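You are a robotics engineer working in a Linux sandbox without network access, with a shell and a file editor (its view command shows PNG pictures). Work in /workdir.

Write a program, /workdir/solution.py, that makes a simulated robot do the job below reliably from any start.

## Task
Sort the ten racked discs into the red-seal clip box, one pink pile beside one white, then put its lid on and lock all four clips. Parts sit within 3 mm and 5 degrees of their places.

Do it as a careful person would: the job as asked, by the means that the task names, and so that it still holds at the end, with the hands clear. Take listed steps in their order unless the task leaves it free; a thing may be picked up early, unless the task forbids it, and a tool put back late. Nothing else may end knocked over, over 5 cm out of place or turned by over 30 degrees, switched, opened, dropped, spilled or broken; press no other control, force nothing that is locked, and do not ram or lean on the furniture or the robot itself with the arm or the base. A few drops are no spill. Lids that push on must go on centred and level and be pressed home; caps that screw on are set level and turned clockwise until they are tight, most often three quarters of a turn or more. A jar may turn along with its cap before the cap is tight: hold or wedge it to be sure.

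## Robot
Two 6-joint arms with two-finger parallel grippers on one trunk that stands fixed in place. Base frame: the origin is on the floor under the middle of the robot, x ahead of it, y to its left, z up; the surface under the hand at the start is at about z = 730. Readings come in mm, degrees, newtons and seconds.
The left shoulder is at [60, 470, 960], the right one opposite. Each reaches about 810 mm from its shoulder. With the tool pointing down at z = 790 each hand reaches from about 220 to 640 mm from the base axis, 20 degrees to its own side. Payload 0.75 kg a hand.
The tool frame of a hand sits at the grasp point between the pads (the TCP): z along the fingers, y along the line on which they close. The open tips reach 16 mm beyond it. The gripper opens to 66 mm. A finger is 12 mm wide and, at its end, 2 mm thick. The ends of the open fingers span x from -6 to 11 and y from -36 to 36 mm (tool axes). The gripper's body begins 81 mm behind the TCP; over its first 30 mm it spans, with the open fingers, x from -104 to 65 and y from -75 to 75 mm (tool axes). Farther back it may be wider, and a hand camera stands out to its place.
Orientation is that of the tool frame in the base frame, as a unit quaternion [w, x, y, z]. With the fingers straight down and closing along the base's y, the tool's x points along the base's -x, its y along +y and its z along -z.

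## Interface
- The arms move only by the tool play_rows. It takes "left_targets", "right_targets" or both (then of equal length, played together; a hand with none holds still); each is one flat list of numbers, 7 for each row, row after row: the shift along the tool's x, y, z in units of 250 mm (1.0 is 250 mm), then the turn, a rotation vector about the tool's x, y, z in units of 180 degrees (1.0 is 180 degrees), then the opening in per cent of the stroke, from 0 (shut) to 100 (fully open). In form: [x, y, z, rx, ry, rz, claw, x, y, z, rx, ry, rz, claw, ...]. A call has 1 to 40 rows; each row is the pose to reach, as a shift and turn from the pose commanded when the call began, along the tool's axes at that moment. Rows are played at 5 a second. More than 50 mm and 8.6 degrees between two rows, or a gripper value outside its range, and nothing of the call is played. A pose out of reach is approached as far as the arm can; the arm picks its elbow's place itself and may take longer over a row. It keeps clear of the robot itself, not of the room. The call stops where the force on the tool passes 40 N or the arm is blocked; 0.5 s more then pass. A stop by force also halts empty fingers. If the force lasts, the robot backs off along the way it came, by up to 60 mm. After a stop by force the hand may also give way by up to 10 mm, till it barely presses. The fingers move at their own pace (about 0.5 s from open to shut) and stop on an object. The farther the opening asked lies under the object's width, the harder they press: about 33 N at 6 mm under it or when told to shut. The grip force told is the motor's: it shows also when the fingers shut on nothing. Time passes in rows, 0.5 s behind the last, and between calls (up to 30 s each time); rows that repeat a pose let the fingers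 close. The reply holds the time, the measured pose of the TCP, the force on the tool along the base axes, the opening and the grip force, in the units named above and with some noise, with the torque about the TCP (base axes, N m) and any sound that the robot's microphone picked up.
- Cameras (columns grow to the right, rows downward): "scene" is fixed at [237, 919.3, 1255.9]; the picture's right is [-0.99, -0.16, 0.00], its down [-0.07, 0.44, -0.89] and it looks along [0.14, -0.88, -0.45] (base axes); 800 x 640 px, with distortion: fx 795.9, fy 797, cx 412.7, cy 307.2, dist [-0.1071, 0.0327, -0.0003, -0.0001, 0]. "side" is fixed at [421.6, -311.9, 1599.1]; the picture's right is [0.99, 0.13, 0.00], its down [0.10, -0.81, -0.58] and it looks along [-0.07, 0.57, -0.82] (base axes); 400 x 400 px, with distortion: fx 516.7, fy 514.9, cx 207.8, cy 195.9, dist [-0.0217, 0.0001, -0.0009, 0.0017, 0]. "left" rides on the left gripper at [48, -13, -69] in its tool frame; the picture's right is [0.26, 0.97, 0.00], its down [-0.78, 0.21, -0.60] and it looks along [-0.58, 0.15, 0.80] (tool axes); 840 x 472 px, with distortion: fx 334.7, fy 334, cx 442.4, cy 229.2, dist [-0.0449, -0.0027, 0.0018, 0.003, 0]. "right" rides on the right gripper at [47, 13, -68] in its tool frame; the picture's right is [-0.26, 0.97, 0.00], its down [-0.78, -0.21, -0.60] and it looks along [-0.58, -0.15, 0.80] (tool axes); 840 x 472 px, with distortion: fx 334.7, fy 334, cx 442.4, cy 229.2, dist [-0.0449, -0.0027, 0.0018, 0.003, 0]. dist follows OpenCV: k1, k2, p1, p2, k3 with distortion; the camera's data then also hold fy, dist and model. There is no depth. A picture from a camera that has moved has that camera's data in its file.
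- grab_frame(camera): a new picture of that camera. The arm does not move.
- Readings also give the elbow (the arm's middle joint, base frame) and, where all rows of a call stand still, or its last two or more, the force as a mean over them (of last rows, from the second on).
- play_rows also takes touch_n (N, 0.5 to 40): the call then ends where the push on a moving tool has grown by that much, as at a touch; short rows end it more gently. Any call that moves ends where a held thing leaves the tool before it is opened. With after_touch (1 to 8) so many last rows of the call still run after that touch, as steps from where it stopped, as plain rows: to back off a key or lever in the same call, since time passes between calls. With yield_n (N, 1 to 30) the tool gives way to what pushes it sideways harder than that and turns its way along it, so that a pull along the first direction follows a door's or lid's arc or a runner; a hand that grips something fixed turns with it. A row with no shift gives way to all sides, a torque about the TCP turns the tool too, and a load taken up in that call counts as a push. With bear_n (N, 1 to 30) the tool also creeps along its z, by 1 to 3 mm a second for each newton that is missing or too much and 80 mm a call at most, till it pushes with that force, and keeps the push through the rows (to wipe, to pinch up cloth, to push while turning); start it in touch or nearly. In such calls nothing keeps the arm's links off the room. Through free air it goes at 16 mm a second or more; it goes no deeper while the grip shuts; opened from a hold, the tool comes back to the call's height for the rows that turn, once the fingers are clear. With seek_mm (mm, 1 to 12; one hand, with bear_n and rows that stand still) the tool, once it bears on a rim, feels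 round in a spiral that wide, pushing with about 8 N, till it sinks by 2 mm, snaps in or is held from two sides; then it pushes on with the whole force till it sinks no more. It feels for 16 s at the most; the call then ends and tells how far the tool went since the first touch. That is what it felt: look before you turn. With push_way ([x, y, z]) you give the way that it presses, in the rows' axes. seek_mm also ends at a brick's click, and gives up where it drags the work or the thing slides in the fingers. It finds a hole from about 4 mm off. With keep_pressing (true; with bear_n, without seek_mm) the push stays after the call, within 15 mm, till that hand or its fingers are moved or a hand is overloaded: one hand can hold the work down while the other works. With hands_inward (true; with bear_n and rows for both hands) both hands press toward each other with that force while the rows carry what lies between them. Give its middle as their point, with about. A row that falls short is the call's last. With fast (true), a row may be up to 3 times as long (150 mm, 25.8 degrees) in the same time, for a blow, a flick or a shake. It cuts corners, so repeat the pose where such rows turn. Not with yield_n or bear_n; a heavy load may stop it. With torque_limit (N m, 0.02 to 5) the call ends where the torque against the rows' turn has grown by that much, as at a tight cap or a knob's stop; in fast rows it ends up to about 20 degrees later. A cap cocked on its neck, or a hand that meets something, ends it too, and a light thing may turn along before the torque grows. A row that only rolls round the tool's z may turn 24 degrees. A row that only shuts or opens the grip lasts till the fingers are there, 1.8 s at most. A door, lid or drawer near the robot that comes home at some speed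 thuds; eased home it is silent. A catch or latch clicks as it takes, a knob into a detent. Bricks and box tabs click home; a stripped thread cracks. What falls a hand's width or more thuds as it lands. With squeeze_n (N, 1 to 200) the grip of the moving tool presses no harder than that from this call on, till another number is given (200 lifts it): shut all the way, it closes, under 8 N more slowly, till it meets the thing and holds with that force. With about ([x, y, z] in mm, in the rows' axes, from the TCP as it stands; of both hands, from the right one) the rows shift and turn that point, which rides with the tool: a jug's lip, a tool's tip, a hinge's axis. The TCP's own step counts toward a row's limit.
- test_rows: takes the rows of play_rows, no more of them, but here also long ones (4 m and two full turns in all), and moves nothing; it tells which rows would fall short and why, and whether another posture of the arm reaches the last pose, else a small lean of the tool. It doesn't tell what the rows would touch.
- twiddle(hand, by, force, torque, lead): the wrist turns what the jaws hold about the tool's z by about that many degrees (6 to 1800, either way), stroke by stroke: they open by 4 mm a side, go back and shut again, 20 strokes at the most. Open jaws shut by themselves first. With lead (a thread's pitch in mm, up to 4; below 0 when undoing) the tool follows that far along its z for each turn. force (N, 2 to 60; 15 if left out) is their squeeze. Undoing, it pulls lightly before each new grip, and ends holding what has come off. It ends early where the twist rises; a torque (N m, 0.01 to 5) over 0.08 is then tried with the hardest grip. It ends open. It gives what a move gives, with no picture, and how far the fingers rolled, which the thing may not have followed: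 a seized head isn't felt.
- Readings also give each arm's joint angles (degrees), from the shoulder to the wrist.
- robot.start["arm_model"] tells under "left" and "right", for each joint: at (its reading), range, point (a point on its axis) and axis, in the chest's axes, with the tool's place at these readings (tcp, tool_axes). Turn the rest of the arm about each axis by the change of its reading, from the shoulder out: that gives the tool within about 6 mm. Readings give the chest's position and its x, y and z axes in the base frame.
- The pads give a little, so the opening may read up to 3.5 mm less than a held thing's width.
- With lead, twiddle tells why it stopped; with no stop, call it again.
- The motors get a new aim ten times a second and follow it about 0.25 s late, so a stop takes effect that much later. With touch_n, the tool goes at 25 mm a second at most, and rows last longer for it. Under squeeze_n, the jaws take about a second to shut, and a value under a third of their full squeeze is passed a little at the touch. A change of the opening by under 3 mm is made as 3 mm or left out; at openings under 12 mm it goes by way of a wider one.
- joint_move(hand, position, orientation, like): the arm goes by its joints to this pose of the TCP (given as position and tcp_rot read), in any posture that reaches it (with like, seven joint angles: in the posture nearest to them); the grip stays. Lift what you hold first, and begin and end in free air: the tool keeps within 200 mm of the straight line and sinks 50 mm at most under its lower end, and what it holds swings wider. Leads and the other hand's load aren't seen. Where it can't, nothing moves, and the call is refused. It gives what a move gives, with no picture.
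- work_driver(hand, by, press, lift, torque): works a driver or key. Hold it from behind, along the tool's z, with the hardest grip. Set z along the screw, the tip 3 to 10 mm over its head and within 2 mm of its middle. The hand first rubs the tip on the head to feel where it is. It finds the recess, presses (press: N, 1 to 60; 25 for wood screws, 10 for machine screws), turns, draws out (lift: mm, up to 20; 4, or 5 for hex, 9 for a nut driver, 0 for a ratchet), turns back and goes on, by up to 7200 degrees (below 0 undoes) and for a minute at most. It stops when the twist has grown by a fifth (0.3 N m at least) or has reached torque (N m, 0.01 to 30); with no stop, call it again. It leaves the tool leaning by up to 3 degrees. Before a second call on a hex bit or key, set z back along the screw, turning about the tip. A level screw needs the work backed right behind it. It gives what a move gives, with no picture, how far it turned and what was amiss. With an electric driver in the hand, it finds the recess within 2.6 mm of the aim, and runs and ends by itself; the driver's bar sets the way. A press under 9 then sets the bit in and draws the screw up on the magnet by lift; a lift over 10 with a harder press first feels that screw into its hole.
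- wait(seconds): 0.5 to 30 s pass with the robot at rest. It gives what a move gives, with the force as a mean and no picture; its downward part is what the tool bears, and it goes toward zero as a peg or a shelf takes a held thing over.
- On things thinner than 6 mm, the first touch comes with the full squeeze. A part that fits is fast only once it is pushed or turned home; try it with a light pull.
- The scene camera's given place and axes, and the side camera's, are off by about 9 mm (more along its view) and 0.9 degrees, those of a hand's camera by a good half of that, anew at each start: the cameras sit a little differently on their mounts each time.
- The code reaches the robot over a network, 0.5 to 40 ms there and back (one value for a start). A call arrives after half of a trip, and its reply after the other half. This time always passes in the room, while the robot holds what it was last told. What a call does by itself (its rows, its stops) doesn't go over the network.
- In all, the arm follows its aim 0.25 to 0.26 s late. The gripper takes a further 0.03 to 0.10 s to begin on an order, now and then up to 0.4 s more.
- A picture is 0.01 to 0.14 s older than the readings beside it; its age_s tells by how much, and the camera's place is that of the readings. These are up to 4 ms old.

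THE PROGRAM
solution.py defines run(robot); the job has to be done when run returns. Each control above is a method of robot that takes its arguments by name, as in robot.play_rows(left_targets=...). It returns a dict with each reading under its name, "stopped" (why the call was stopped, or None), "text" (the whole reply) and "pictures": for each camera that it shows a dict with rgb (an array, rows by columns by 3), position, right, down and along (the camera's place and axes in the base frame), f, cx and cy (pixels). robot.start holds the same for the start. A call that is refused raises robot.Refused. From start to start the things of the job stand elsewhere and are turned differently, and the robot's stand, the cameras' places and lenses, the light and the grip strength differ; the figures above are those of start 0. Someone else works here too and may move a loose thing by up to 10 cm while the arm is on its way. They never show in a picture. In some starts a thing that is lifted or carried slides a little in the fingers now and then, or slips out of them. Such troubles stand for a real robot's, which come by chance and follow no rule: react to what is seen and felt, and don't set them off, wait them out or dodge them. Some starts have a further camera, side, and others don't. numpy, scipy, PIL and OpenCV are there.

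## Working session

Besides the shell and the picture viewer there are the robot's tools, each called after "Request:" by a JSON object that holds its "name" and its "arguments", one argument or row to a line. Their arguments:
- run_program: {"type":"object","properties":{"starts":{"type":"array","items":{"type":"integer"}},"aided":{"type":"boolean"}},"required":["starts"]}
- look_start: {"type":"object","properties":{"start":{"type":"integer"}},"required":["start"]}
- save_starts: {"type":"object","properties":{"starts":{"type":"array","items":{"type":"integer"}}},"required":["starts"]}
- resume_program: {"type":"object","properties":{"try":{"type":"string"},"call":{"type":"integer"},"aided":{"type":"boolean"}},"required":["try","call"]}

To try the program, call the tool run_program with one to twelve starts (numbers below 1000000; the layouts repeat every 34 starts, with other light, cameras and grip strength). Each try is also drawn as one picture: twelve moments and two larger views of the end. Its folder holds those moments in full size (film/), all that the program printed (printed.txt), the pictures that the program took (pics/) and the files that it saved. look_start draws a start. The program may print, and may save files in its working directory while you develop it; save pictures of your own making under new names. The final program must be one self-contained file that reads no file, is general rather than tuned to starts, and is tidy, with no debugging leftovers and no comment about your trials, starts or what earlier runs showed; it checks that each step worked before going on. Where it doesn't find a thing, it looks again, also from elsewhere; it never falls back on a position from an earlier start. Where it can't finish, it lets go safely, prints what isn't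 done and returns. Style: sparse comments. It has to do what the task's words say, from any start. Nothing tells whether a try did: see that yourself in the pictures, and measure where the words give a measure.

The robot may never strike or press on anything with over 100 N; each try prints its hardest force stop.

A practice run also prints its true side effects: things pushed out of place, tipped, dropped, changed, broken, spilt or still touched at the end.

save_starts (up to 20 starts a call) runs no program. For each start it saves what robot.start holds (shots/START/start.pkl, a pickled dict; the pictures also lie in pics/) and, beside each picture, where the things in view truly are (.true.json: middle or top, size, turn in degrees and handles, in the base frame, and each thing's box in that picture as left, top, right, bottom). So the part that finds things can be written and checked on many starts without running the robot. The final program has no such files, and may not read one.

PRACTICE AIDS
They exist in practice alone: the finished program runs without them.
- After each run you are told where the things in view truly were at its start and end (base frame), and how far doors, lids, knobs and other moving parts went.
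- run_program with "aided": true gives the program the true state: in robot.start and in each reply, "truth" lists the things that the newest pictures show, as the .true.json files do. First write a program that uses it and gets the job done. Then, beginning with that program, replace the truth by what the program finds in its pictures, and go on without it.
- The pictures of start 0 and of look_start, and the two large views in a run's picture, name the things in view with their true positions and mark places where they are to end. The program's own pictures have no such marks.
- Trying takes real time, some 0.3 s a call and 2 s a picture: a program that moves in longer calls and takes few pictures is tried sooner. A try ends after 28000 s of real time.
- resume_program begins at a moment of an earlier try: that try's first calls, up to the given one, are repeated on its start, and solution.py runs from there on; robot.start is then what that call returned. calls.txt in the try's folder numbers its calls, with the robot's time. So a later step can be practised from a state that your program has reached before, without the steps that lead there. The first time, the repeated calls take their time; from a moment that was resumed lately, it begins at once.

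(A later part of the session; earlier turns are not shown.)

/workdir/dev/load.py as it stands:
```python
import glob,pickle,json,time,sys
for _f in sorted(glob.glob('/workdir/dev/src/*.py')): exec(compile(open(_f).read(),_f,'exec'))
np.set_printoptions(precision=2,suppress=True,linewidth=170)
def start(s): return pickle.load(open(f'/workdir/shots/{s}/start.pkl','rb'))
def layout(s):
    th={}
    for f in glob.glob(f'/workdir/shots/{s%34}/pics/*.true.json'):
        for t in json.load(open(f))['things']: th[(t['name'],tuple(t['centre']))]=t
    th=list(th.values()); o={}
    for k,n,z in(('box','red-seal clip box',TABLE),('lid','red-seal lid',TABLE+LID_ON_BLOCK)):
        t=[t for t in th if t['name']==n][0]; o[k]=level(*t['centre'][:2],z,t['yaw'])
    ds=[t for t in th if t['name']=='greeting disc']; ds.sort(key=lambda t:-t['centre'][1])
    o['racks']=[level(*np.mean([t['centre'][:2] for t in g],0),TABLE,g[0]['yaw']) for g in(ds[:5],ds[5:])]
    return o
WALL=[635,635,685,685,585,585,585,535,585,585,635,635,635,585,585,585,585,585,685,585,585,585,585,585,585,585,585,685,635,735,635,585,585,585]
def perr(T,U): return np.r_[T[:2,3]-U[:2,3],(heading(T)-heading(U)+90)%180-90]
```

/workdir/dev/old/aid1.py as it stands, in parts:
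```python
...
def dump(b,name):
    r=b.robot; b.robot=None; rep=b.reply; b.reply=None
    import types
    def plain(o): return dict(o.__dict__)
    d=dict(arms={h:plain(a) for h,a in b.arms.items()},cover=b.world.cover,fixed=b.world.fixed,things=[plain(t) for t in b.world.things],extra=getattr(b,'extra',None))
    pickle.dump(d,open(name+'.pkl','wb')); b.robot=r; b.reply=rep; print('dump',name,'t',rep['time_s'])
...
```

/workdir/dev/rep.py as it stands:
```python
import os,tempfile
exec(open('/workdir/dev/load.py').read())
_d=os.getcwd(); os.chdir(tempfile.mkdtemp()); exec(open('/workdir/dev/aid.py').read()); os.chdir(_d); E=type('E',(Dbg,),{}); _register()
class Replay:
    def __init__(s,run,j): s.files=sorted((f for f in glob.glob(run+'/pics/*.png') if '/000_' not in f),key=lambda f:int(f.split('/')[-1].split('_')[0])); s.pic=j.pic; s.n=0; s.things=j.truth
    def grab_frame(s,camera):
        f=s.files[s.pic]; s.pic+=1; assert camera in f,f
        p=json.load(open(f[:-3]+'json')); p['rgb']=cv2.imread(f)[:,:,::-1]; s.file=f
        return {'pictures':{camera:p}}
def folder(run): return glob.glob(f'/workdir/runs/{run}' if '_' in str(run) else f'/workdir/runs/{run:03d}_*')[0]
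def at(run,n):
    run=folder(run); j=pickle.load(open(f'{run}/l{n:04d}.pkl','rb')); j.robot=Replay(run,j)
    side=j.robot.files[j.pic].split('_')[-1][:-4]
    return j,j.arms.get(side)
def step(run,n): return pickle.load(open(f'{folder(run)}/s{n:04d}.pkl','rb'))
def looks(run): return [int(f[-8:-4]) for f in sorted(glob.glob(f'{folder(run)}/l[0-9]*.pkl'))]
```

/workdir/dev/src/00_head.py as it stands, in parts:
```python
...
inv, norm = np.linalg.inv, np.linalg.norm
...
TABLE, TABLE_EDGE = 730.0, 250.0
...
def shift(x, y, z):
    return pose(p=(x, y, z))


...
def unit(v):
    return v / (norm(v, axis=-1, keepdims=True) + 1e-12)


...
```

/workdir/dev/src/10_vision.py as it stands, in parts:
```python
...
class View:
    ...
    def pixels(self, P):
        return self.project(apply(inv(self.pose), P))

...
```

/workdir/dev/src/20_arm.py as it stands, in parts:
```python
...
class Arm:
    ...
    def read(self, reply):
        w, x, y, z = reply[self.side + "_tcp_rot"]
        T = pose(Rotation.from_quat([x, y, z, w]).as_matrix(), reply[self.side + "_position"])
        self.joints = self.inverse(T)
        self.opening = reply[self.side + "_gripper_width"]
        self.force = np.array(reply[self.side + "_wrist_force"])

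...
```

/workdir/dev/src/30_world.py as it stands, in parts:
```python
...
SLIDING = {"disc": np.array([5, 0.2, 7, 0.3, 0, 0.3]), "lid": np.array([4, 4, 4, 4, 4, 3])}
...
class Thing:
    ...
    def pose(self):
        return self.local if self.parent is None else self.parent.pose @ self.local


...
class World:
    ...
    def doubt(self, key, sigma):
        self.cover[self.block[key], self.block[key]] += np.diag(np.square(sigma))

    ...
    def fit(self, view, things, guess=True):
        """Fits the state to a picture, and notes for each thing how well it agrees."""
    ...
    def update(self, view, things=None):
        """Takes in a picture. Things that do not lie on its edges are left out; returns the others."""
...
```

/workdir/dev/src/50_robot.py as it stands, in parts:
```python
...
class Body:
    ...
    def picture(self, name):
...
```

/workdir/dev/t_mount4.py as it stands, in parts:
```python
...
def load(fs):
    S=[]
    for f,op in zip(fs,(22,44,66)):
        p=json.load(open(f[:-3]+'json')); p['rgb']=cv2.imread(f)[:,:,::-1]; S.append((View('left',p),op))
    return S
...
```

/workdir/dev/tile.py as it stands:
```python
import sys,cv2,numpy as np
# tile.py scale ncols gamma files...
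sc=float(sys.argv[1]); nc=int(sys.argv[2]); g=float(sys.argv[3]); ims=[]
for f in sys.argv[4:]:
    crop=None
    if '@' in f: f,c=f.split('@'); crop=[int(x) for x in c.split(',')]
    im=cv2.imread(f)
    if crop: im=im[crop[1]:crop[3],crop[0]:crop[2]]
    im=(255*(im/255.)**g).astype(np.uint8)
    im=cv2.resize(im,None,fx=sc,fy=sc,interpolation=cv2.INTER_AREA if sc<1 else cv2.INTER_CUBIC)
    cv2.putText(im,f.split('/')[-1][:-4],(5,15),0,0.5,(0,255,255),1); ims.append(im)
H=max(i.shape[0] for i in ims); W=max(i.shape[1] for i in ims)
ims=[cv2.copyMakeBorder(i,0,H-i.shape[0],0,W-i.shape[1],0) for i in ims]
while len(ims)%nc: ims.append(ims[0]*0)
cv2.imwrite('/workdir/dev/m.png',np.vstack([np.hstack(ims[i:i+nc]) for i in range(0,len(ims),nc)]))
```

```bash
cd /workdir; R=runs/059_start72; grep -A3 -B1 -E "scene#(165|244|282) " $R/log.txt | cut -c1-260; cat dev/t_slip.py; python3 dev/tile.py 3 3 1 $R/w0165.jpg@330,300,530,500 $R/w0244.jpg@330,300,530,500 $R/w0282.jpg@330,300,530,500 >/dev/null; python3 - <<'E'
exec(open('/workdir/dev/rep.py').read())
for n in (165,244,282):
    j=pickle.load(open(f'/workdir/runs/059_start72/w{n:04d}.pkl','rb')); j.robot=Replay('/workdir/runs/059_start72',j)
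    v=j.picture('scene'); print(n,v.pixels(j.world.disc.pose[:3,3][None]),j.robot.file)
E
```

```text
  #159 l t0.6 o0.2 corr[-0.3  0.  -0.5] !r0:96/104 r1:19/88 box:151/157 !lid:130/160 !disc:30/33 P:60/60 Ebox[-3.6  3.   0.5] held[ 2.1 -0.  33.3  0.2] inbox[-44.3  -0.8 108.1] err[ 0.4  1.2 -0.9]
  scene#165 r0:103/104 r1:14/69 box:140/143 lid:132/160 disc:27/30 slide [-3.9  0.1 -3.6]
  #164 l t0.8 o0.2 corr[ 0.2  0.2 -0.3] !r0:103/104 !r1:14/69 box:140/143 !lid:132/160 !disc:27/30 P:52/52 Ebox[-3.5  3.2  0.5] held[-1.8  0.  29.8  0.2] inbox[-49.9  -4.2  59.6] err[ 2.  -3.3  2.6]
  scene#170 r0:104/104 r1:6/50 box:130/133 lid:129/160 disc:31/31 slide [-0.  0.  0.]
  #169 l t0.9 o0.2 corr[-0.2  0.3 -0.1] !r0:104/104 !r1:6/50 box:130/133 !lid:129/160 !disc:31/31 P:40/40 Ebox[-3.5  5.  -0.4] held[-1.9  0.  29.8  0.2] inbox[-53.7  -0.7  36.6] err[ 1.4 -5.4  2.6]
--
  #239 l t0.5 o0.2 corr[ 0.5  0.7 -0.5] !r0:104/104 r1:70/93 box:155/157 !lid:135/160 disc:25/35 P:60/60 !W:31/60 Ebox[-2.1  4.9 -0.3] held[ 6.4  0.1 36.6  0.2] inbox[-43.2   0.5 113.3] err[ 0.3 -1.  -1.7]
  scene#244 r0:103/104 r1:60/83 box:147/150 lid:132/160 disc:27/31 slide [-3.1  0.  -6.7]
  #243 l t0.5 o0.2 corr[0.  0.2 0. ] !r0:103/104 r1:60/83 box:147/150 !lid:132/160 !disc:27/31 P:60/60 W:37/43 Ebox[-2.2  4.9 -0.2] held[ 3.3  0.1 29.9  0.2] inbox[-49.5  -2.1  64.4] err[ 2.9 -3.3  5.4]
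  scene#249 r0:104/104 r1:41/59 box:134/136 lid:128/160 disc:27/34 slide [-0.  0.  0.]
  #248 l t0.7 o0.2 corr[ 0.   0.1 -0.3] !r0:104/104 !r1:41/59 box:134/136 !lid:128/160 disc:27/34 P:25/42 !W:17/42 Ebox[-1.2  5.8 -0.2] held[ 6.4 -0.2 32.7  0.4] inbox[-55.2   3.7  36.7] err[-0.  -1.   1.7]
--
  #276 l t0.5 o0.2 corr[ 0.3  0.6 -0.6] !r0:104/104 r1:69/94 box:156/157 !lid:132/160 disc:28/34 P:56/60 W:45/60 Ebox[-1.2  5.4  0.1] held[ 1.1  0.1 33.2  0.4] inbox[-43.9   1.7 114.4] err[ 0.5 -0.2 -0.6]
  scene#282 r0:104/104 r1:57/82 box:143/147 lid:133/160 disc:26/29 slide [-1.1  0.  -6. ]
  #281 l t0.6 o0.2 corr[-0.   0.  -0.2] !r0:104/104 r1:57/82 box:143/147 !lid:133/160 !disc:26/29 P:52/52 W:34/37 Ebox[-1.4  5.1  0.2] held[-0.   0.1 27.2  0.4] inbox[-50.2  -0.4  66.4] err[ 2.6 -0.8  4.4]
  scene#285 r0:103/104 r1:35/56 box:129/133 lid:133/160 disc:24/31 slide [-0.  0.  0.]
  #284 l t0.7 o0.2 corr[0.1 0.1 0. ] !r0:103/104 !r1:35/56 box:129/133 !lid:133/160 disc:24/31 P:40/40 W:30/38 Ebox[-0.6  4.9  0.2] held[ 1.6 -0.1 30.4 -0. ] inbox[-55.6   2.   37.5] err[1.2 0.9 1.5]
exec(open('/workdir/dev/rep.py').read())
import re,copy
def fix(j):
    for t in j.world.things: t.__dict__.setdefault('misses',0)
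res={}
slips=[(0,0,0),(0,0,3),(0,0,6),(0,0,10),(0,0,15),(4,0,0),(-4,0,0),(4,0,8),(-4,0,8)]
for run in sys.argv[1:]:
    ns=[int(n) for n in re.findall(r'\n  #(\d+) [lr] .*inbox',open(f'/workdir/runs/{run}/log.txt').read())]
    for n in ns[::4]:
        base=None
        for s in slips:
            j,a=at(run,n); fix(j); w=j.world; w.disc.local=shift(*-np.array(s,float))@w.disc.local
            seen=Job.look(j,a); p=(inv(w.box.pose)@w.disc.pose)[:3,3]; p=w.disc.local[:3,3]
            if base is None: base=p
            res.setdefault(s,[]).append((*(p-base),w.disc in seen,w.disc.share))
for s,r in res.items():
    r=np.array(r); print(s,len(r),'err x,y,z rms',np.sqrt((r[:,:3]**2).mean(0)),'z errs',np.sort(r[:,2])[::max(1,len(r)//8)],'seen',r[:,3].mean().round(2),'share',np.percentile(r[:,4],[5,25,50]).round(2))
165 [[425.1 355.1]] /workdir/runs/059_start72/pics/188_scene.png
244 [[427.1 353.3]] /workdir/runs/059_start72/pics/271_scene.png
282 [[427.9 351.2]] /workdir/runs/059_start72/pics/311_scene.png
```

```bash
cd /workdir; R=runs/059_start72; python3 dev/tile.py 3.5 3 1 $R/w0165.jpg@370,295,490,415 $R/w0244.jpg@370,295,490,415 $R/w0282.jpg@370,295,490,415 $R/pics/188_scene.png@370,295,490,415 $R/pics/271_scene.png@370,295,490,415 $R/pics/311_scene.png@370,295,490,415; cat dev/src/10_vision.py
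```

```text
# ------------------------------------------------------------------ vision

SOFTNESS = {"light": 0.4, "red": 1.2, "wood": 1.0, "any": 0.4}


class View:
    """A picture with its lens, the channels that show the things, and a mask."""

    def __init__(self, name, picture):
        self.name = name
        self.focal = np.array([picture["f"], picture.get("fy", picture["f"])])
        self.centre = np.array([picture["cx"], picture["cy"]])
        self.dist = np.array(picture.get("dist", np.zeros(5)), float)
        axes = np.array([picture["right"], picture["down"], picture["along"]]).T
        self.given = pose(Rotation.from_matrix(axes).as_matrix(), picture["position"])
        self.pose = self.given
        self.rgb = cv2.GaussianBlur(np.asarray(picture["rgb"], np.float32), (0, 0), 0.8)
        r, g, b = cv2.split(self.rgb)
        total = r + g + b + 30
        light = np.log(total)
        red = 2 * (r - g - np.maximum(g - b, 0)) / total
        wood = 3 * (g - b) / total
        self.channels = {"light": light, "red": red, "wood": wood,
                         "any": cv2.merge([0.7 * light, red, wood])}
        self.floor = {name: 0.012 + 2.5 * grain(self.channels[name]) for name in ("light", "red", "wood")}
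        self.floor["any"] = 1.2 * self.floor["light"]
        self.clear = np.zeros(light.shape, np.uint8)
        self.clear[4:-4, 4:-4] = 1

    def project(self, P):
        """Pixels of points given in the camera's frame."""
        z = np.maximum(P[..., 2], 1)
        x, y = P[..., 0] / z, P[..., 1] / z
        r = np.minimum(x * x + y * y, 2.6)
        k1, k2, p1, p2, k3 = self.dist
        g = 1 + r * (k1 + r * (k2 + r * k3))
        uv = np.stack([x * g + 2 * p1 * x * y + p2 * (r + 2 * x * x),
                       y * g + p1 * (r + 2 * y * y) + 2 * p2 * x * y], -1)
        return np.where(P[..., 2:] > 5, uv * self.focal + self.centre, -1000)

    def pixels(self, P):
        return self.project(apply(inv(self.pose), P))

    def shows(self, uv):
        return sample(self.clear, uv, cv2.INTER_NEAREST, cv2.BORDER_CONSTANT) > 0

    def hide(self, P, margin=3):
        """Masks the convex hull of points given in the camera's frame."""
        P = P[P[:, 2] > 5]
        if len(P) > 2:
            hull = cv2.convexHull(np.clip(self.project(P), -4000, 4000).astype(np.int32))
            cv2.fillConvexPoly(self.clear, hull, 0)
            cv2.polylines(self.clear, [hull], True, 0, 2 * margin + 1)


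def grain(image):
    image = cv2.blur(image, (1, 4))
    return 1.48 * float(np.median(abs(image[::3, 2:] - image[::3, :-2])))


def sample(image, uv, how=cv2.INTER_LINEAR, border=cv2.BORDER_REPLICATE):
    grid = uv.reshape(-1, uv.shape[-2], 2).astype(np.float32)
    out = cv2.remap(image, grid, None, how, borderMode=border)
    return out.reshape(uv.shape[:-1] + image.shape[2:])


class Edges:
    """Points on an outline, with tangents and directions to the brighter side."""

    def __init__(self, channel, points, tangents, inward):
        self.channel = channel
        self.points, self.tangents, self.inward = points, tangents, inward

    def only(self, keep):
        return Edges(self.channel, self.points[keep], self.tangents[keep], self.inward[keep])

    def moved(self, T):
        R = T[:3, :3].T
        return Edges(self.channel, apply(T, self.points), self.tangents @ R, self.inward @ R)


class Match:
    """Edge strength across an outline, as seen with the thing at T in the camera's frame."""

    def __init__(self, view, edges, T, reach):
        seen = edges.moved(T)
        uv = view.project(seen.points)
        along = unit(view.project(seen.points + 0.1 * seen.tangents) - uv)
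        normal = along[:, ::-1] * (-1, 1)
        normal *= np.sign(((view.project(seen.points + 0.1 * seen.inward) - uv) * normal).sum(1))[:, None]
        self.visible = view.shows(uv)
        scale = view.focal[0] / max(np.median(seen.points[:, 2]), 60)
        reach = max(reach, round(1.2 * scale))
        self.offsets = np.arange(-reach, reach + 0.1, 0.5)
        k = int(np.clip(round(2 * SOFTNESS[edges.channel] * scale), 2, 5))
        line = uv[:, None] + np.arange(-2 * reach - k, 2 * reach + k + 1)[:, None] * normal[:, None] / 2
        profile = sum(sample(view.channels[edges.channel], line + t * along[:, None])
                      for t in (-1.5, 0, 1.5)) / 3
        step = (profile[:, 2 * k:] - profile[:, :-2 * k]) / view.floor[edges.channel]
        self.strength = (norm(step, axis=2) if step.ndim == 3 else step) * view.shows(line[:, k:-k])
        slope = np.stack([((view.project(seen.points + 0.01 * e) - uv) * normal).sum(1) / 0.01
                          for e in np.eye(3)], 1)
        own = slope @ T[:3, :3]
        self.by_camera = -np.c_[slope, np.radians(np.cross(seen.points, slope))]
        self.by_thing = np.c_[own, np.radians(np.cross(edges.points, own))]

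        a, b, c = self.strength[:, :-2], self.strength[:, 1:-1], self.strength[:, 2:]
        peaks = np.where((b >= a) & (b >= c) & (b > 1), b * np.exp(-0.5 * (self.offsets[1:-1] / reach) ** 2), 0)
        i = peaks.argmax(1)
        a, b, c = (v[np.arange(len(i)), i] for v in (a, b, c))
        self.error = self.offsets[i + 1] + 0.5 * np.clip(0.5 * (a - c) / np.minimum(a - 2 * b + c, -1e-6), -1, 1)
        self.found = self.visible & peaks.any(1)
        self.weight = self.found * np.clip(b / 2.5, 0, 1) / (1 + (3 * self.error / reach) ** 2) ** 2
        self.good = self.found & (abs(self.error) < max(0.7 + 0.25 * k, 0.9 * scale))
        self.side = np.rint(np.arctan2(edges.tangents[:, 1], edges.tangents[:, 0]) / (np.pi / 2)) % 4
        self.normal = normal

    def weakest(self, groups):
        """The least share of good points among the groups that are well in view."""
        parts = [self.good[self.visible & (groups == group)] for group in set(groups)]
        return min((part.mean() for part in parts if len(part) >= 10), default=1.0)


def settle(matches, prior, start=None, spread=0.0):
    """Fits a state with covariance prior to the edges that matches(state, reach) yields.

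    matches gives (Match, Jacobian) pairs. Returns the state, its covariance and the last pairs.
    """
    n = len(prior)
    state = np.zeros(n) if start is None else start
    root = np.linalg.cholesky(prior + 1e-9 * np.eye(n))
    for reach in (6, 4, 3, 2, 2) if spread < 6 else (9, 6, 4, 3, 2, 2):
        pairs = matches(state, reach)
        J = np.vstack([j for _, j in pairs]) @ root
        w = np.concatenate([m.weight for m, _ in pairs])
        e = np.concatenate([m.error for m, _ in pairs])
        white = np.linalg.solve(root, state)
        cover = inv(np.eye(n) + J.T @ (J * w[:, None]))
        state = state + root @ cover @ (J.T @ (w * e) - white)
    return state, root @ cover @ root.T, matches(state, 2)


def gamble(matches, prior, state, most=60):
    """Draws states from the prior and homes in on the one whose edges lie best on the picture's."""
    root = np.linalg.cholesky(prior + 1e-9 * np.eye(len(prior)))
    pairs = matches(state, 2)
    J = np.vstack([j[m.visible] for m, j in pairs]) @ root
    if len(J) < 8:
        return state, 0.0
    _, size, axes = np.linalg.svd(J / np.sqrt(len(J)), full_matrices=False)
    spread = norm(size)
    if spread < 1.2:
        return state, spread
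    reach = int(min(most, 4 * spread + 3))
    pairs = matches(state, reach)
    merit = np.clip(np.vstack([m.strength[m.visible] for m, _ in pairs]) / 3, 0, 1)
    thin = slice(None, None, max(1, len(J) // 200))
    merit, J = merit[thin], J[thin]
    axes, size = axes[size > 0.4], size[size > 0.4]
    J, home = J @ axes.T, axes @ np.linalg.solve(root, state)
    rows = np.arange(len(J))
    best, width = np.zeros((1, len(axes))), 1.3 * size
    for blur in (9, 5, 3, 1.5, 0.7):
        blur = min(blur, spread / 2)
        wide = maximum_filter1d(merit, int(2 * blur) * 2 + 1, axis=1)
        wide = np.pad(wide - wide.mean(1, keepdims=True), ((0, 0), (1, 1)))
        draws = best[RNG.integers(len(best), size=4000 if spread > 6 else 800)]
        draws = np.vstack([best, draws + RNG.normal(size=draws.shape) * width / size])
        index = np.clip(np.rint(2 * (draws @ J.T + reach)) + 1, 0, wide.shape[1] - 1).astype(int)
        score = wide[rows, index].sum(1) - 0.5 * ((draws + home) ** 2).sum(1)
        best, width = draws[np.argsort(-score)[:25]], np.minimum(size, 0.6 * blur)
    return state + root @ axes.T @ best[0], spread


def agreement(pairs):
    """The share of the visible outline that lies on edges, and how many of its points do."""
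    good = sum(int(m.good.sum()) for m, _ in pairs)
    return good / max(1, sum(int(m.visible.sum()) for m, _ in pairs)), good


# ---------------------------------------------------------------- outlines

def ring(hx, hy, radius):
    points, normals = [], []
    for k in range(4):
        a, b = (hx, hy) if k % 2 == 0 else (hy, hx)
        R = turn((0, 0, 90 * k))
        for t in np.linspace(-1, 1, 14 if k % 2 == 0 else 20):
            points.append(R @ (a, t * (b - radius - 2), 0))
            normals.append(R[:, 0])
        for t in (22.5, 45, 67.5):
            d = turn((0, 0, t))[:, 0]
            points.append(R @ ((a - radius, b - radius, 0) + radius * d))
            normals.append(R @ d)
    return np.array(points), np.array(normals)


def band(channel, outer, inner):
    """Outline of a bright band; each border is half length, half width, radius, top, bottom."""
    borders = [(*ring(*size[:3]), size[3], size[4], sign) for size, sign in ((outer, 1), (inner, -1))]

    def outline(eye):
        parts = []
        for P, N, top, bottom, sign in borders:
            height = np.where(((eye - P) * N).sum(1) * sign > 0, bottom, top)
            parts.append((P + height[:, None] * Z, np.cross(Z, N), -sign * N))
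        return Edges(channel, *map(np.vstack, zip(*parts)))
    return outline


def disc_outline(eye):
    """A disc lies in the xz plane of its frame."""
    out = circle(1, 60)
    P = DISC_R * out
    face = np.sign(eye[1]) * np.where(((eye - P) * out).sum(1) > 0, -1, 1)
    return Edges("any", P + face[:, None] * DISC_T / 2 * Y, np.cross(Y, out), -out)


def rack_outline(eye):
    parts = []
    for k in range(4):
        a, b = RACK[:2] if k % 2 == 0 else RACK[1::-1]
        out, along, _ = turn((0, 0, 90 * k)).T
        near = eye @ out > a
        t = np.linspace(-0.92, 0.92, 32 if k % 2 == 0 else 20)[:, None]
        parts.append((a * out + t * b * along + (0 if near else RACK[2]) * Z,
                      0 * t + along, 0 * t + (Z if near else -out)))
    return Edges("wood", *map(np.vstack, zip(*parts)))


OUTLINES = {"box": band("light", (79.5, 52.0, 12.2, 58.3, 56.5), (74.4, 46.9, 9.4, 60.4, 55.0)),
            "lid": band("red", (79.8, 52.4, 13.2, 0, 0), (73.4, 46.2, 9.2, 0.1, -0.2)),
            "disc": disc_outline, "rack": rack_outline}


def crossing(T, axis, eye, P):
    """Where the sight lines from P to the eye cross a plane of the frame T, if they do."""
    eye, P = apply(inv(T), eye), apply(inv(T), P)
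    t = P[:, axis] / (P[:, axis] - eye[axis] + 1e-9)
    between = (t > 0) & (t < 1) & (abs(P[:, axis]) > 3)
    return np.where(between[:, None], P + t[:, None] * (eye - P), 1e4)


def behind_disc(T, eye, P):
    return norm(crossing(T, 1, eye, P), axis=1) < DISC_R + 2


def behind_lid(T, eye, P):
    hit = abs(crossing(T, 2, eye, P)[:, :2])
    return ((hit < LID + 3).all(1) | (hit < (HINGE[0] + FLAP_LENGTH + 2, FLAP_HALF[0] + 2)).all(1)
            | (hit < (FLAP_HALF[1] + 2, HINGE[1] + FLAP_LENGTH + 2)).all(1))


# Three straight edges of the finger on the tool's +y side, with the jaws shut.
FINGER_LINES = (((8.06, 3.07, 14.83), (15.14, 18.25, -20.21), 14, (-0.7, -0.7, -0.3)),
                ((6.0, 0.04, 16.83), (0.0, 0.17, 16.75), 5, (0, 1, -0.3)),
                ((-3.71, 0.54, 11.86), (-23.95, 6.14, -44.22), 22, (0.6, 1, 0)))
FINGER_HULLS = (np.array([(x, y, z) for x in (-2.5, 8.5) for y, z in ((-0.5, 17.5), (2.5, 17.5))]
                         + [(x, y, -21) for x in (-17, 16) for y in (3, 19)]),
                np.array([(x, y, z) for y in (4, 28) for x, z in
                          ((15, -21), (25, -33), (30, -44), (29, -54), (24, -62), (-30, -60), (-26, -46))]
                         + [(-17, 3, -21), (-17, 19, -21), (16, 3, -21), (16, 19, -21)], float))
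TIP = np.array([2.9, 0.0, 16.6])


def finger_outline(opening):
    parts = []
    for (a, b, n, inward), sign in itertools.product(FINGER_LINES, (1, -1)):
        t, mirror = np.linspace(0, 1, n)[:, None], np.array([1, sign, 1])
        way = np.subtract(b, a)
        parts.append(((a + t * way + opening / 2 * Y) * mirror, 0 * t + unit(way) * mirror,
                      0 * t - np.multiply(inward, mirror)))
    return Edges("any", *map(np.vstack, zip(*parts)))


def fit_mount(shots, mount):
    """The hand camera's true pose on the tool, from (view, opening) pairs that show the fingers."""
    across, along = np.arange(-13, 13.1, 1.0), np.arange(-26, 26.1, 2.0)
    moves = np.stack(np.meshgrid(across, across, along), -1).reshape(-1, 3)
    score = 0
    for view, opening in shots:
        edges = finger_outline(opening)
        normal = Match(view, edges, inv(mount), 2).normal
        uv = view.project(apply(inv(mount), edges.points) - moves[:, None])
        light = cv2.GaussianBlur(view.channels["light"], (0, 0), 1.5)
        # A finger's face may shine nearly as bright as the wall, so beyond a true edge the picture has to be plain.
        inside, outside, beyond = (sample(light, uv + k * normal) for k in (-4, 4, 16))
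        score += (np.clip(outside - inside, -0.15, 0.15) - np.minimum(abs(beyond - outside), 0.15)).mean(1)

    def matches(state, reach):
        found = [Match(v, finger_outline(o), inv(mount @ twist(state)), reach) for v, o in shots]
        return [(m, m.by_camera) for m in found]

    prior = np.diag(np.square([5, 5, 9, 0.5, 0.5, 0.5])) * 4
    state, _, pairs = settle(matches, prior, np.r_[moves[score.argmax()], 0, 0, 0])
    return mount @ twist(state), agreement(pairs)[0]
```

View /workdir/dev/m.png

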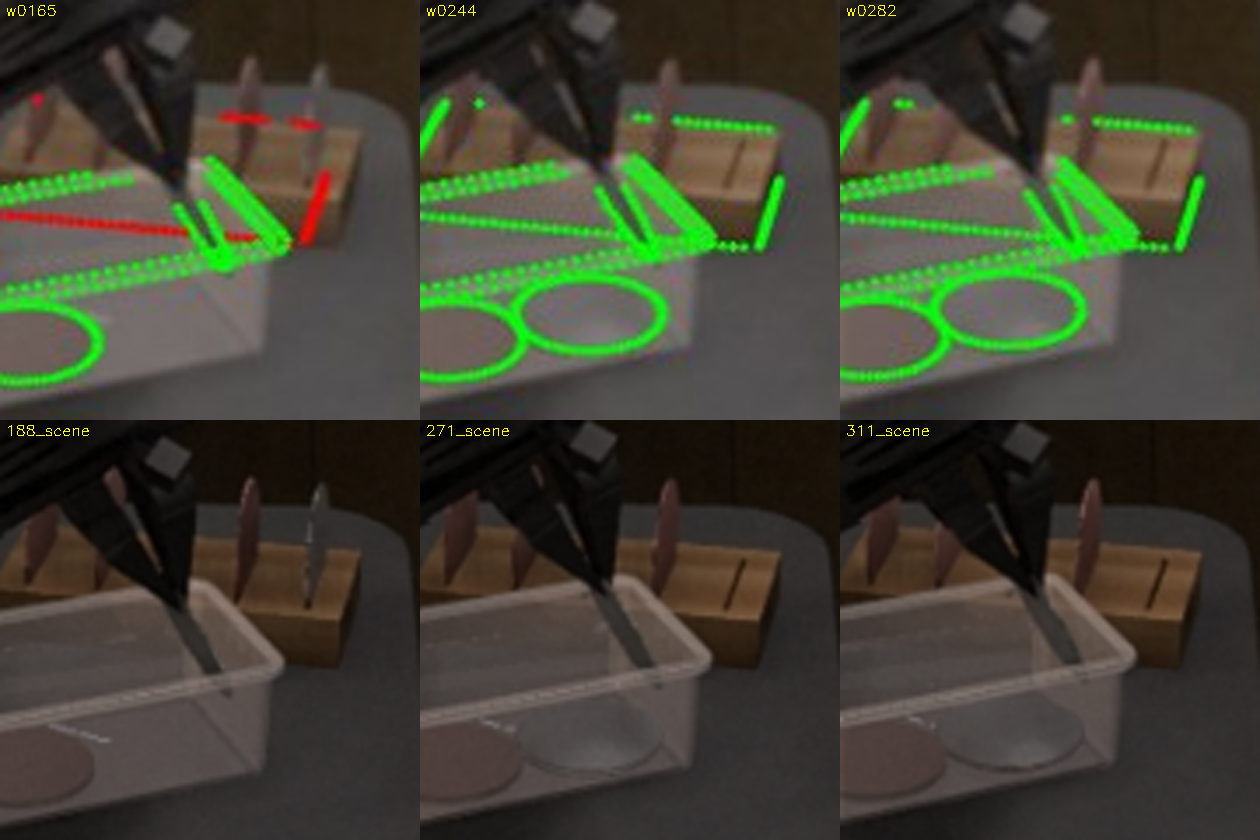

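```bash
cd /workdir; cat > dev/t_sc.py <<'E'
exec(open('/workdir/dev/rep.py').read())
import copy
rows=[]
slips=[(0,0,0),(0,0,5),(0,0,10),(0,0,16),(5,0,0),(-5,0,6)]
for run in sys.argv[2:]:
    d=f'/workdir/runs/{run}'
    for f in sorted(glob.glob(d+'/w0*.pkl')):
        j=pickle.load(open(f,'rb')); j.robot=Replay(d,j); w=j.world
        v=j.picture('scene'); ok=len(w.update(v,w.loose))>=2
        if not ok: continue
        base=w.disc.local.copy(); cov=w.cover.copy(); T=w.disc.pose
        face=abs(unit(v.pose[:3,3]-T[:3,3])@T[:3,1]); h=T[2,3]-TABLE
        for i,s in enumerate(slips):
            w.cover=cov.copy(); w.disc.local=shift(*-np.array(s,float))@base
            w.fit(v,[w.disc]); c0,v0=w.disc.count,w.disc.visible
            w.doubt(w.disc,SLIDING['disc']); st,_=w.fit(v,[w.disc]); m=st[w.block[w.disc]][:3]
            rows.append((int(run.split('start')[1]),int(f[-8:-4]),i,face,h,c0,v0,w.disc.count,w.disc.visible,*m,*(m-s)))
pickle.dump(np.array(rows),open(sys.argv[1],'wb'))
E
(python3 dev/t_sc.py /tmp/a.pkl 059_start72 059_start78 059_start96 & python3 dev/t_sc.py /tmp/b.pkl 059_start97 059_start99 059_start101; wait); cat > dev/t_sc2.py <<'E'
import numpy as np,pickle
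np.set_printoptions(precision=2,suppress=True,linewidth=200)
A=np.vstack([pickle.load(open(f'/tmp/{x}.pkl','rb')) for x in 'ab'])
st,n,i,face,h,c0,v0,c,v=A[:,:9].T; m=A[:,9:12]; e=A[:,12:15]; size=np.linalg.norm(m,axis=1); err=np.linalg.norm(e,axis=1)
sh=c/np.maximum(v,1); sh0=c0/np.maximum(v0,1)
print('face pct',np.percentile(face[i==0],[5,25,50,75,95]),'h',np.percentile(h[i==0],[5,25,50,75,95]))
def ev(name,acc):
    acc=acc&(c>=15)&(size>=3.5)
    print(name,'| false',int((acc&(i==0)).sum()),'of',int((i==0).sum()),'| found/wrong',[(int((acc&(i==k)&(err<3)).sum()),int((acc&(i==k)&(err>=3)).sum())) for k in range(1,6)])
for hm,nm in ((0,'all'),(90,'high')):
  H=h>hm
  ev(nm+' now',H&(sh>.78))
  for g in (.1,.2): ev(nm+f' gain{g}',H&(sh>.78)&(sh-sh0>g))
  for f in (.15,.25): ev(nm+f' face{f}',H&(sh>.78)&(face>f))
  ev(nm+' share.9',H&(sh>.9))
  ev(nm+' down',H&(sh>.78)&(m[:,2]>-1.5))
  ev(nm+' down+.88',H&(sh>.88)&(m[:,2]>-1.5))
E
python3 dev/t_sc2.py
```

```text
face pct [0.02 0.15 0.45 0.81 0.98] h [ 36.63  41.68  59.99 113.44 118.99]
all now | false 3 of 192 | found/wrong [(109, 3), (93, 22), (64, 31), (78, 10), (88, 32)]
all gain0.1 | false 2 of 192 | found/wrong [(6, 1), (23, 9), (55, 19), (20, 3), (27, 3)]
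all gain0.2 | false 0 of 192 | found/wrong [(0, 0), (15, 1), (52, 14), (4, 0), (15, 0)]
all face0.15 | false 0 of 192 | found/wrong [(91, 1), (85, 5), (63, 10), (77, 5), (88, 10)]
all face0.25 | false 0 of 192 | found/wrong [(85, 0), (79, 1), (58, 6), (74, 4), (86, 5)]
all share.9 | false 0 of 192 | found/wrong [(80, 1), (75, 10), (55, 20), (52, 3), (60, 19)]
all down | false 0 of 192 | found/wrong [(109, 1), (93, 21), (64, 30), (76, 3), (88, 29)]
all down+.88 | false 0 of 192 | found/wrong [(84, 0), (78, 13), (57, 21), (57, 2), (64, 23)]
high now | false 0 of 192 | found/wrong [(57, 1), (55, 11), (45, 21), (36, 2), (43, 17)]
high gain0.1 | false 0 of 192 | found/wrong [(1, 0), (6, 5), (41, 12), (9, 1), (4, 0)]
high gain0.2 | false 0 of 192 | found/wrong [(0, 0), (2, 0), (40, 11), (3, 0), (1, 0)]
high face0.15 | false 0 of 192 | found/wrong [(47, 1), (49, 3), (44, 8), (35, 1), (43, 7)]
high face0.25 | false 0 of 192 | found/wrong [(41, 0), (43, 1), (39, 5), (32, 1), (41, 3)]
high share.9 | false 0 of 192 | found/wrong [(52, 0), (52, 6), (41, 14), (31, 1), (39, 15)]
high down | false 0 of 192 | found/wrong [(57, 1), (55, 11), (45, 20), (35, 0), (43, 17)]
high down+.88 | false 0 of 192 | found/wrong [(53, 0), (52, 7), (41, 15), (31, 0), (39, 17)]
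```

```bash
cd /workdir; cat dev/sub.py; for f in runs/05[89]_*/log.txt; do echo -n "$(echo $f | cut -d/ -f2) "; grep -B1 "true piles" $f | grep "^  #" | sed -E 's/.*box:[0-9]+\/[0-9]+//; s/ E(box|lid).*//; s/!?lid:[0-9]+\/[0-9]+//' | tr -s ' ' | tr '\n' '|'; echo; done
```

```text
def sub(p,*pairs):
    import glob
    p=glob.glob('/workdir/dev/src/'+p+'*')[0] if p[0].isdigit() else '/workdir/dev/'+p
    s=open(p).read()
    for a,b in pairs:
        assert a in s,(p,a)
        s=s.replace(a,b)
    open(p,'w').write(s)
def between(p,a,b,new):
    import glob
    p=glob.glob('/workdir/dev/src/'+p+'*')[0] if p[0].isdigit() else '/workdir/dev/'+p
    s=open(p).read(); i=s.index(a); j=s.index(b,i) if b else len(s)
    open(p,'w').write(s[:i]+new+s[j:])
058_start70  W:60/60| W:60/60| P:58/60 W:56/60| P:57/60 W:56/60| P:50/60 W:56/60| #230 l t0.1 o0.2 corr[ 0. 0.1 -0.1] r1:26/26 disc:24/24 held[ 3.9 0.1 40.3 0.4]| P:52/60 W:60/60| #285 l t0.1 o0.2 corr[ 0. 0. -0.] r1:32/32 disc:23/23 held[ 4.8 0.1 40.6 0.4]| P:60/60 W:60/60| #339 l t0.1 o0.2 corr[-0. 0. -0.1] r1:40/40 disc:23/23 held[ 4.9 0.1 41. 0.5]| P:56/60 W:60/60| #396 l t0.1 o0.2 corr[-0.1 0. -0.2] r1:47/49 disc:23/23 held[ 5.2 0.1 39.4 0.4]| P:59/60 W:60/60| #450 l t0.1 o0.2 corr[ 0.1 0.1 -0.3] r1:57/57 disc:23/23 held[ 5.3 0.1 40.7 0.4]| P:59/60 W:60/60|
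058_start72  P:59/60| P:36/60| !P:30/60 W:38/60| !P:23/60 W:38/60|
058_start78  P:60/60| P:60/60| P:38/60| P:37/60| !P:8/60 W:60/60| P:51/60 W:60/60| !P:16/60 W:44/60| !P:17/60 W:53/60| P:33/60 W:45/60| P:34/60 W:43/60|
058_start83  P:60/60| P:60/60 W:60/60| P:60/60 W:60/60| P:60/60 W:59/60| P:60/60 W:59/60| P:60/60 W:50/60| P:60/60 W:49/60| P:58/60 W:54/60| P:58/60 W:37/60| P:60/60 W:52/60|
058_start87  P:60/60| P:56/60| P:55/60 W:59/60| P:50/60 W:60/60| P:40/60 W:60/60| P:41/60 W:59/60| P:58/60 W:58/60| P:42/60 W:56/60| P:43/60 W:54/60| P:57/60 W:55/60|
058_start91  P:56/60| P:59/60| P:58/60| P:56/60 W:42/60| P:56/60 W:42/60| P:57/60 W:41/60| P:54/60 W:38/60| P:54/60 W:46/60| P:58/60 W:45/60| P:48/60 W:43/60|
059_start101  P:60/60| P:59/60| P:58/60| P:58/60| P:58/60| P:56/60 W:60/60| P:57/60 W:60/60| P:59/60 W:52/60| P:60/60 W:44/60| P:48/60 W:60/60|
059_start72  P:54/60| P:57/60| P:46/60 W:37/60| P:53/60 W:39/60| P:52/60 W:40/60| P:55/60 W:39/60| P:59/60 !W:27/60| P:59/60 !W:27/60| P:55/60 W:34/60|
059_start78  P:60/60| P:59/60| P:60/60| P:59/60 W:60/60| P:59/60 W:60/60| P:58/60 W:60/60| P:57/60 W:60/60| P:54/60 W:60/60| P:54/60 W:60/60| P:55/60 W:60/60|
059_start96  P:60/60| P:60/60| P:47/60| P:60/60| P:60/60| P:59/60| !P:4/60 !W:25/60| !P:13/60 W:45/60| !P:10/60 W:48/60| !P:7/60 W:40/60|
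059_start97  P:60/60| P:56/60| P:59/60 W:60/60| P:58/60 W:60/60| #237 l t0.1 o0.2 corr[ 0.1 -0.1 0. ] r0:54/54 disc:30/30| P:57/60 W:57/60| #299 l t0.1 o0.2 corr[-0. -0. 0.] r0:60/60 disc:31/31| P:56/60 W:60/60| #355 l t0.1 o0.2 corr[ 0. -0.1 0. ] r0:67/67 disc:31/31| P:55/60 W:54/60| #409 l t0.1 o0.2 corr[ 0. -0. 0.1] r0:72/72 disc:30/30| P:48/60 W:53/60| #462 l t0.1 o0.2 corr[ 0. 0.1 -0. ] r0:91/91 disc:30/30| P:45/60 W:55/60|
059_start99  W:60/60| P:56/60 W:42/60| P:60/60 W:38/60| P:55/60 W:43/60| P:53/60 W:44/60| P:51/60 W:36/60| P:51/60 W:39/60| P:60/60 W:60/60| P:59/60 W:60/60| P:59/60 W:60/60|
```

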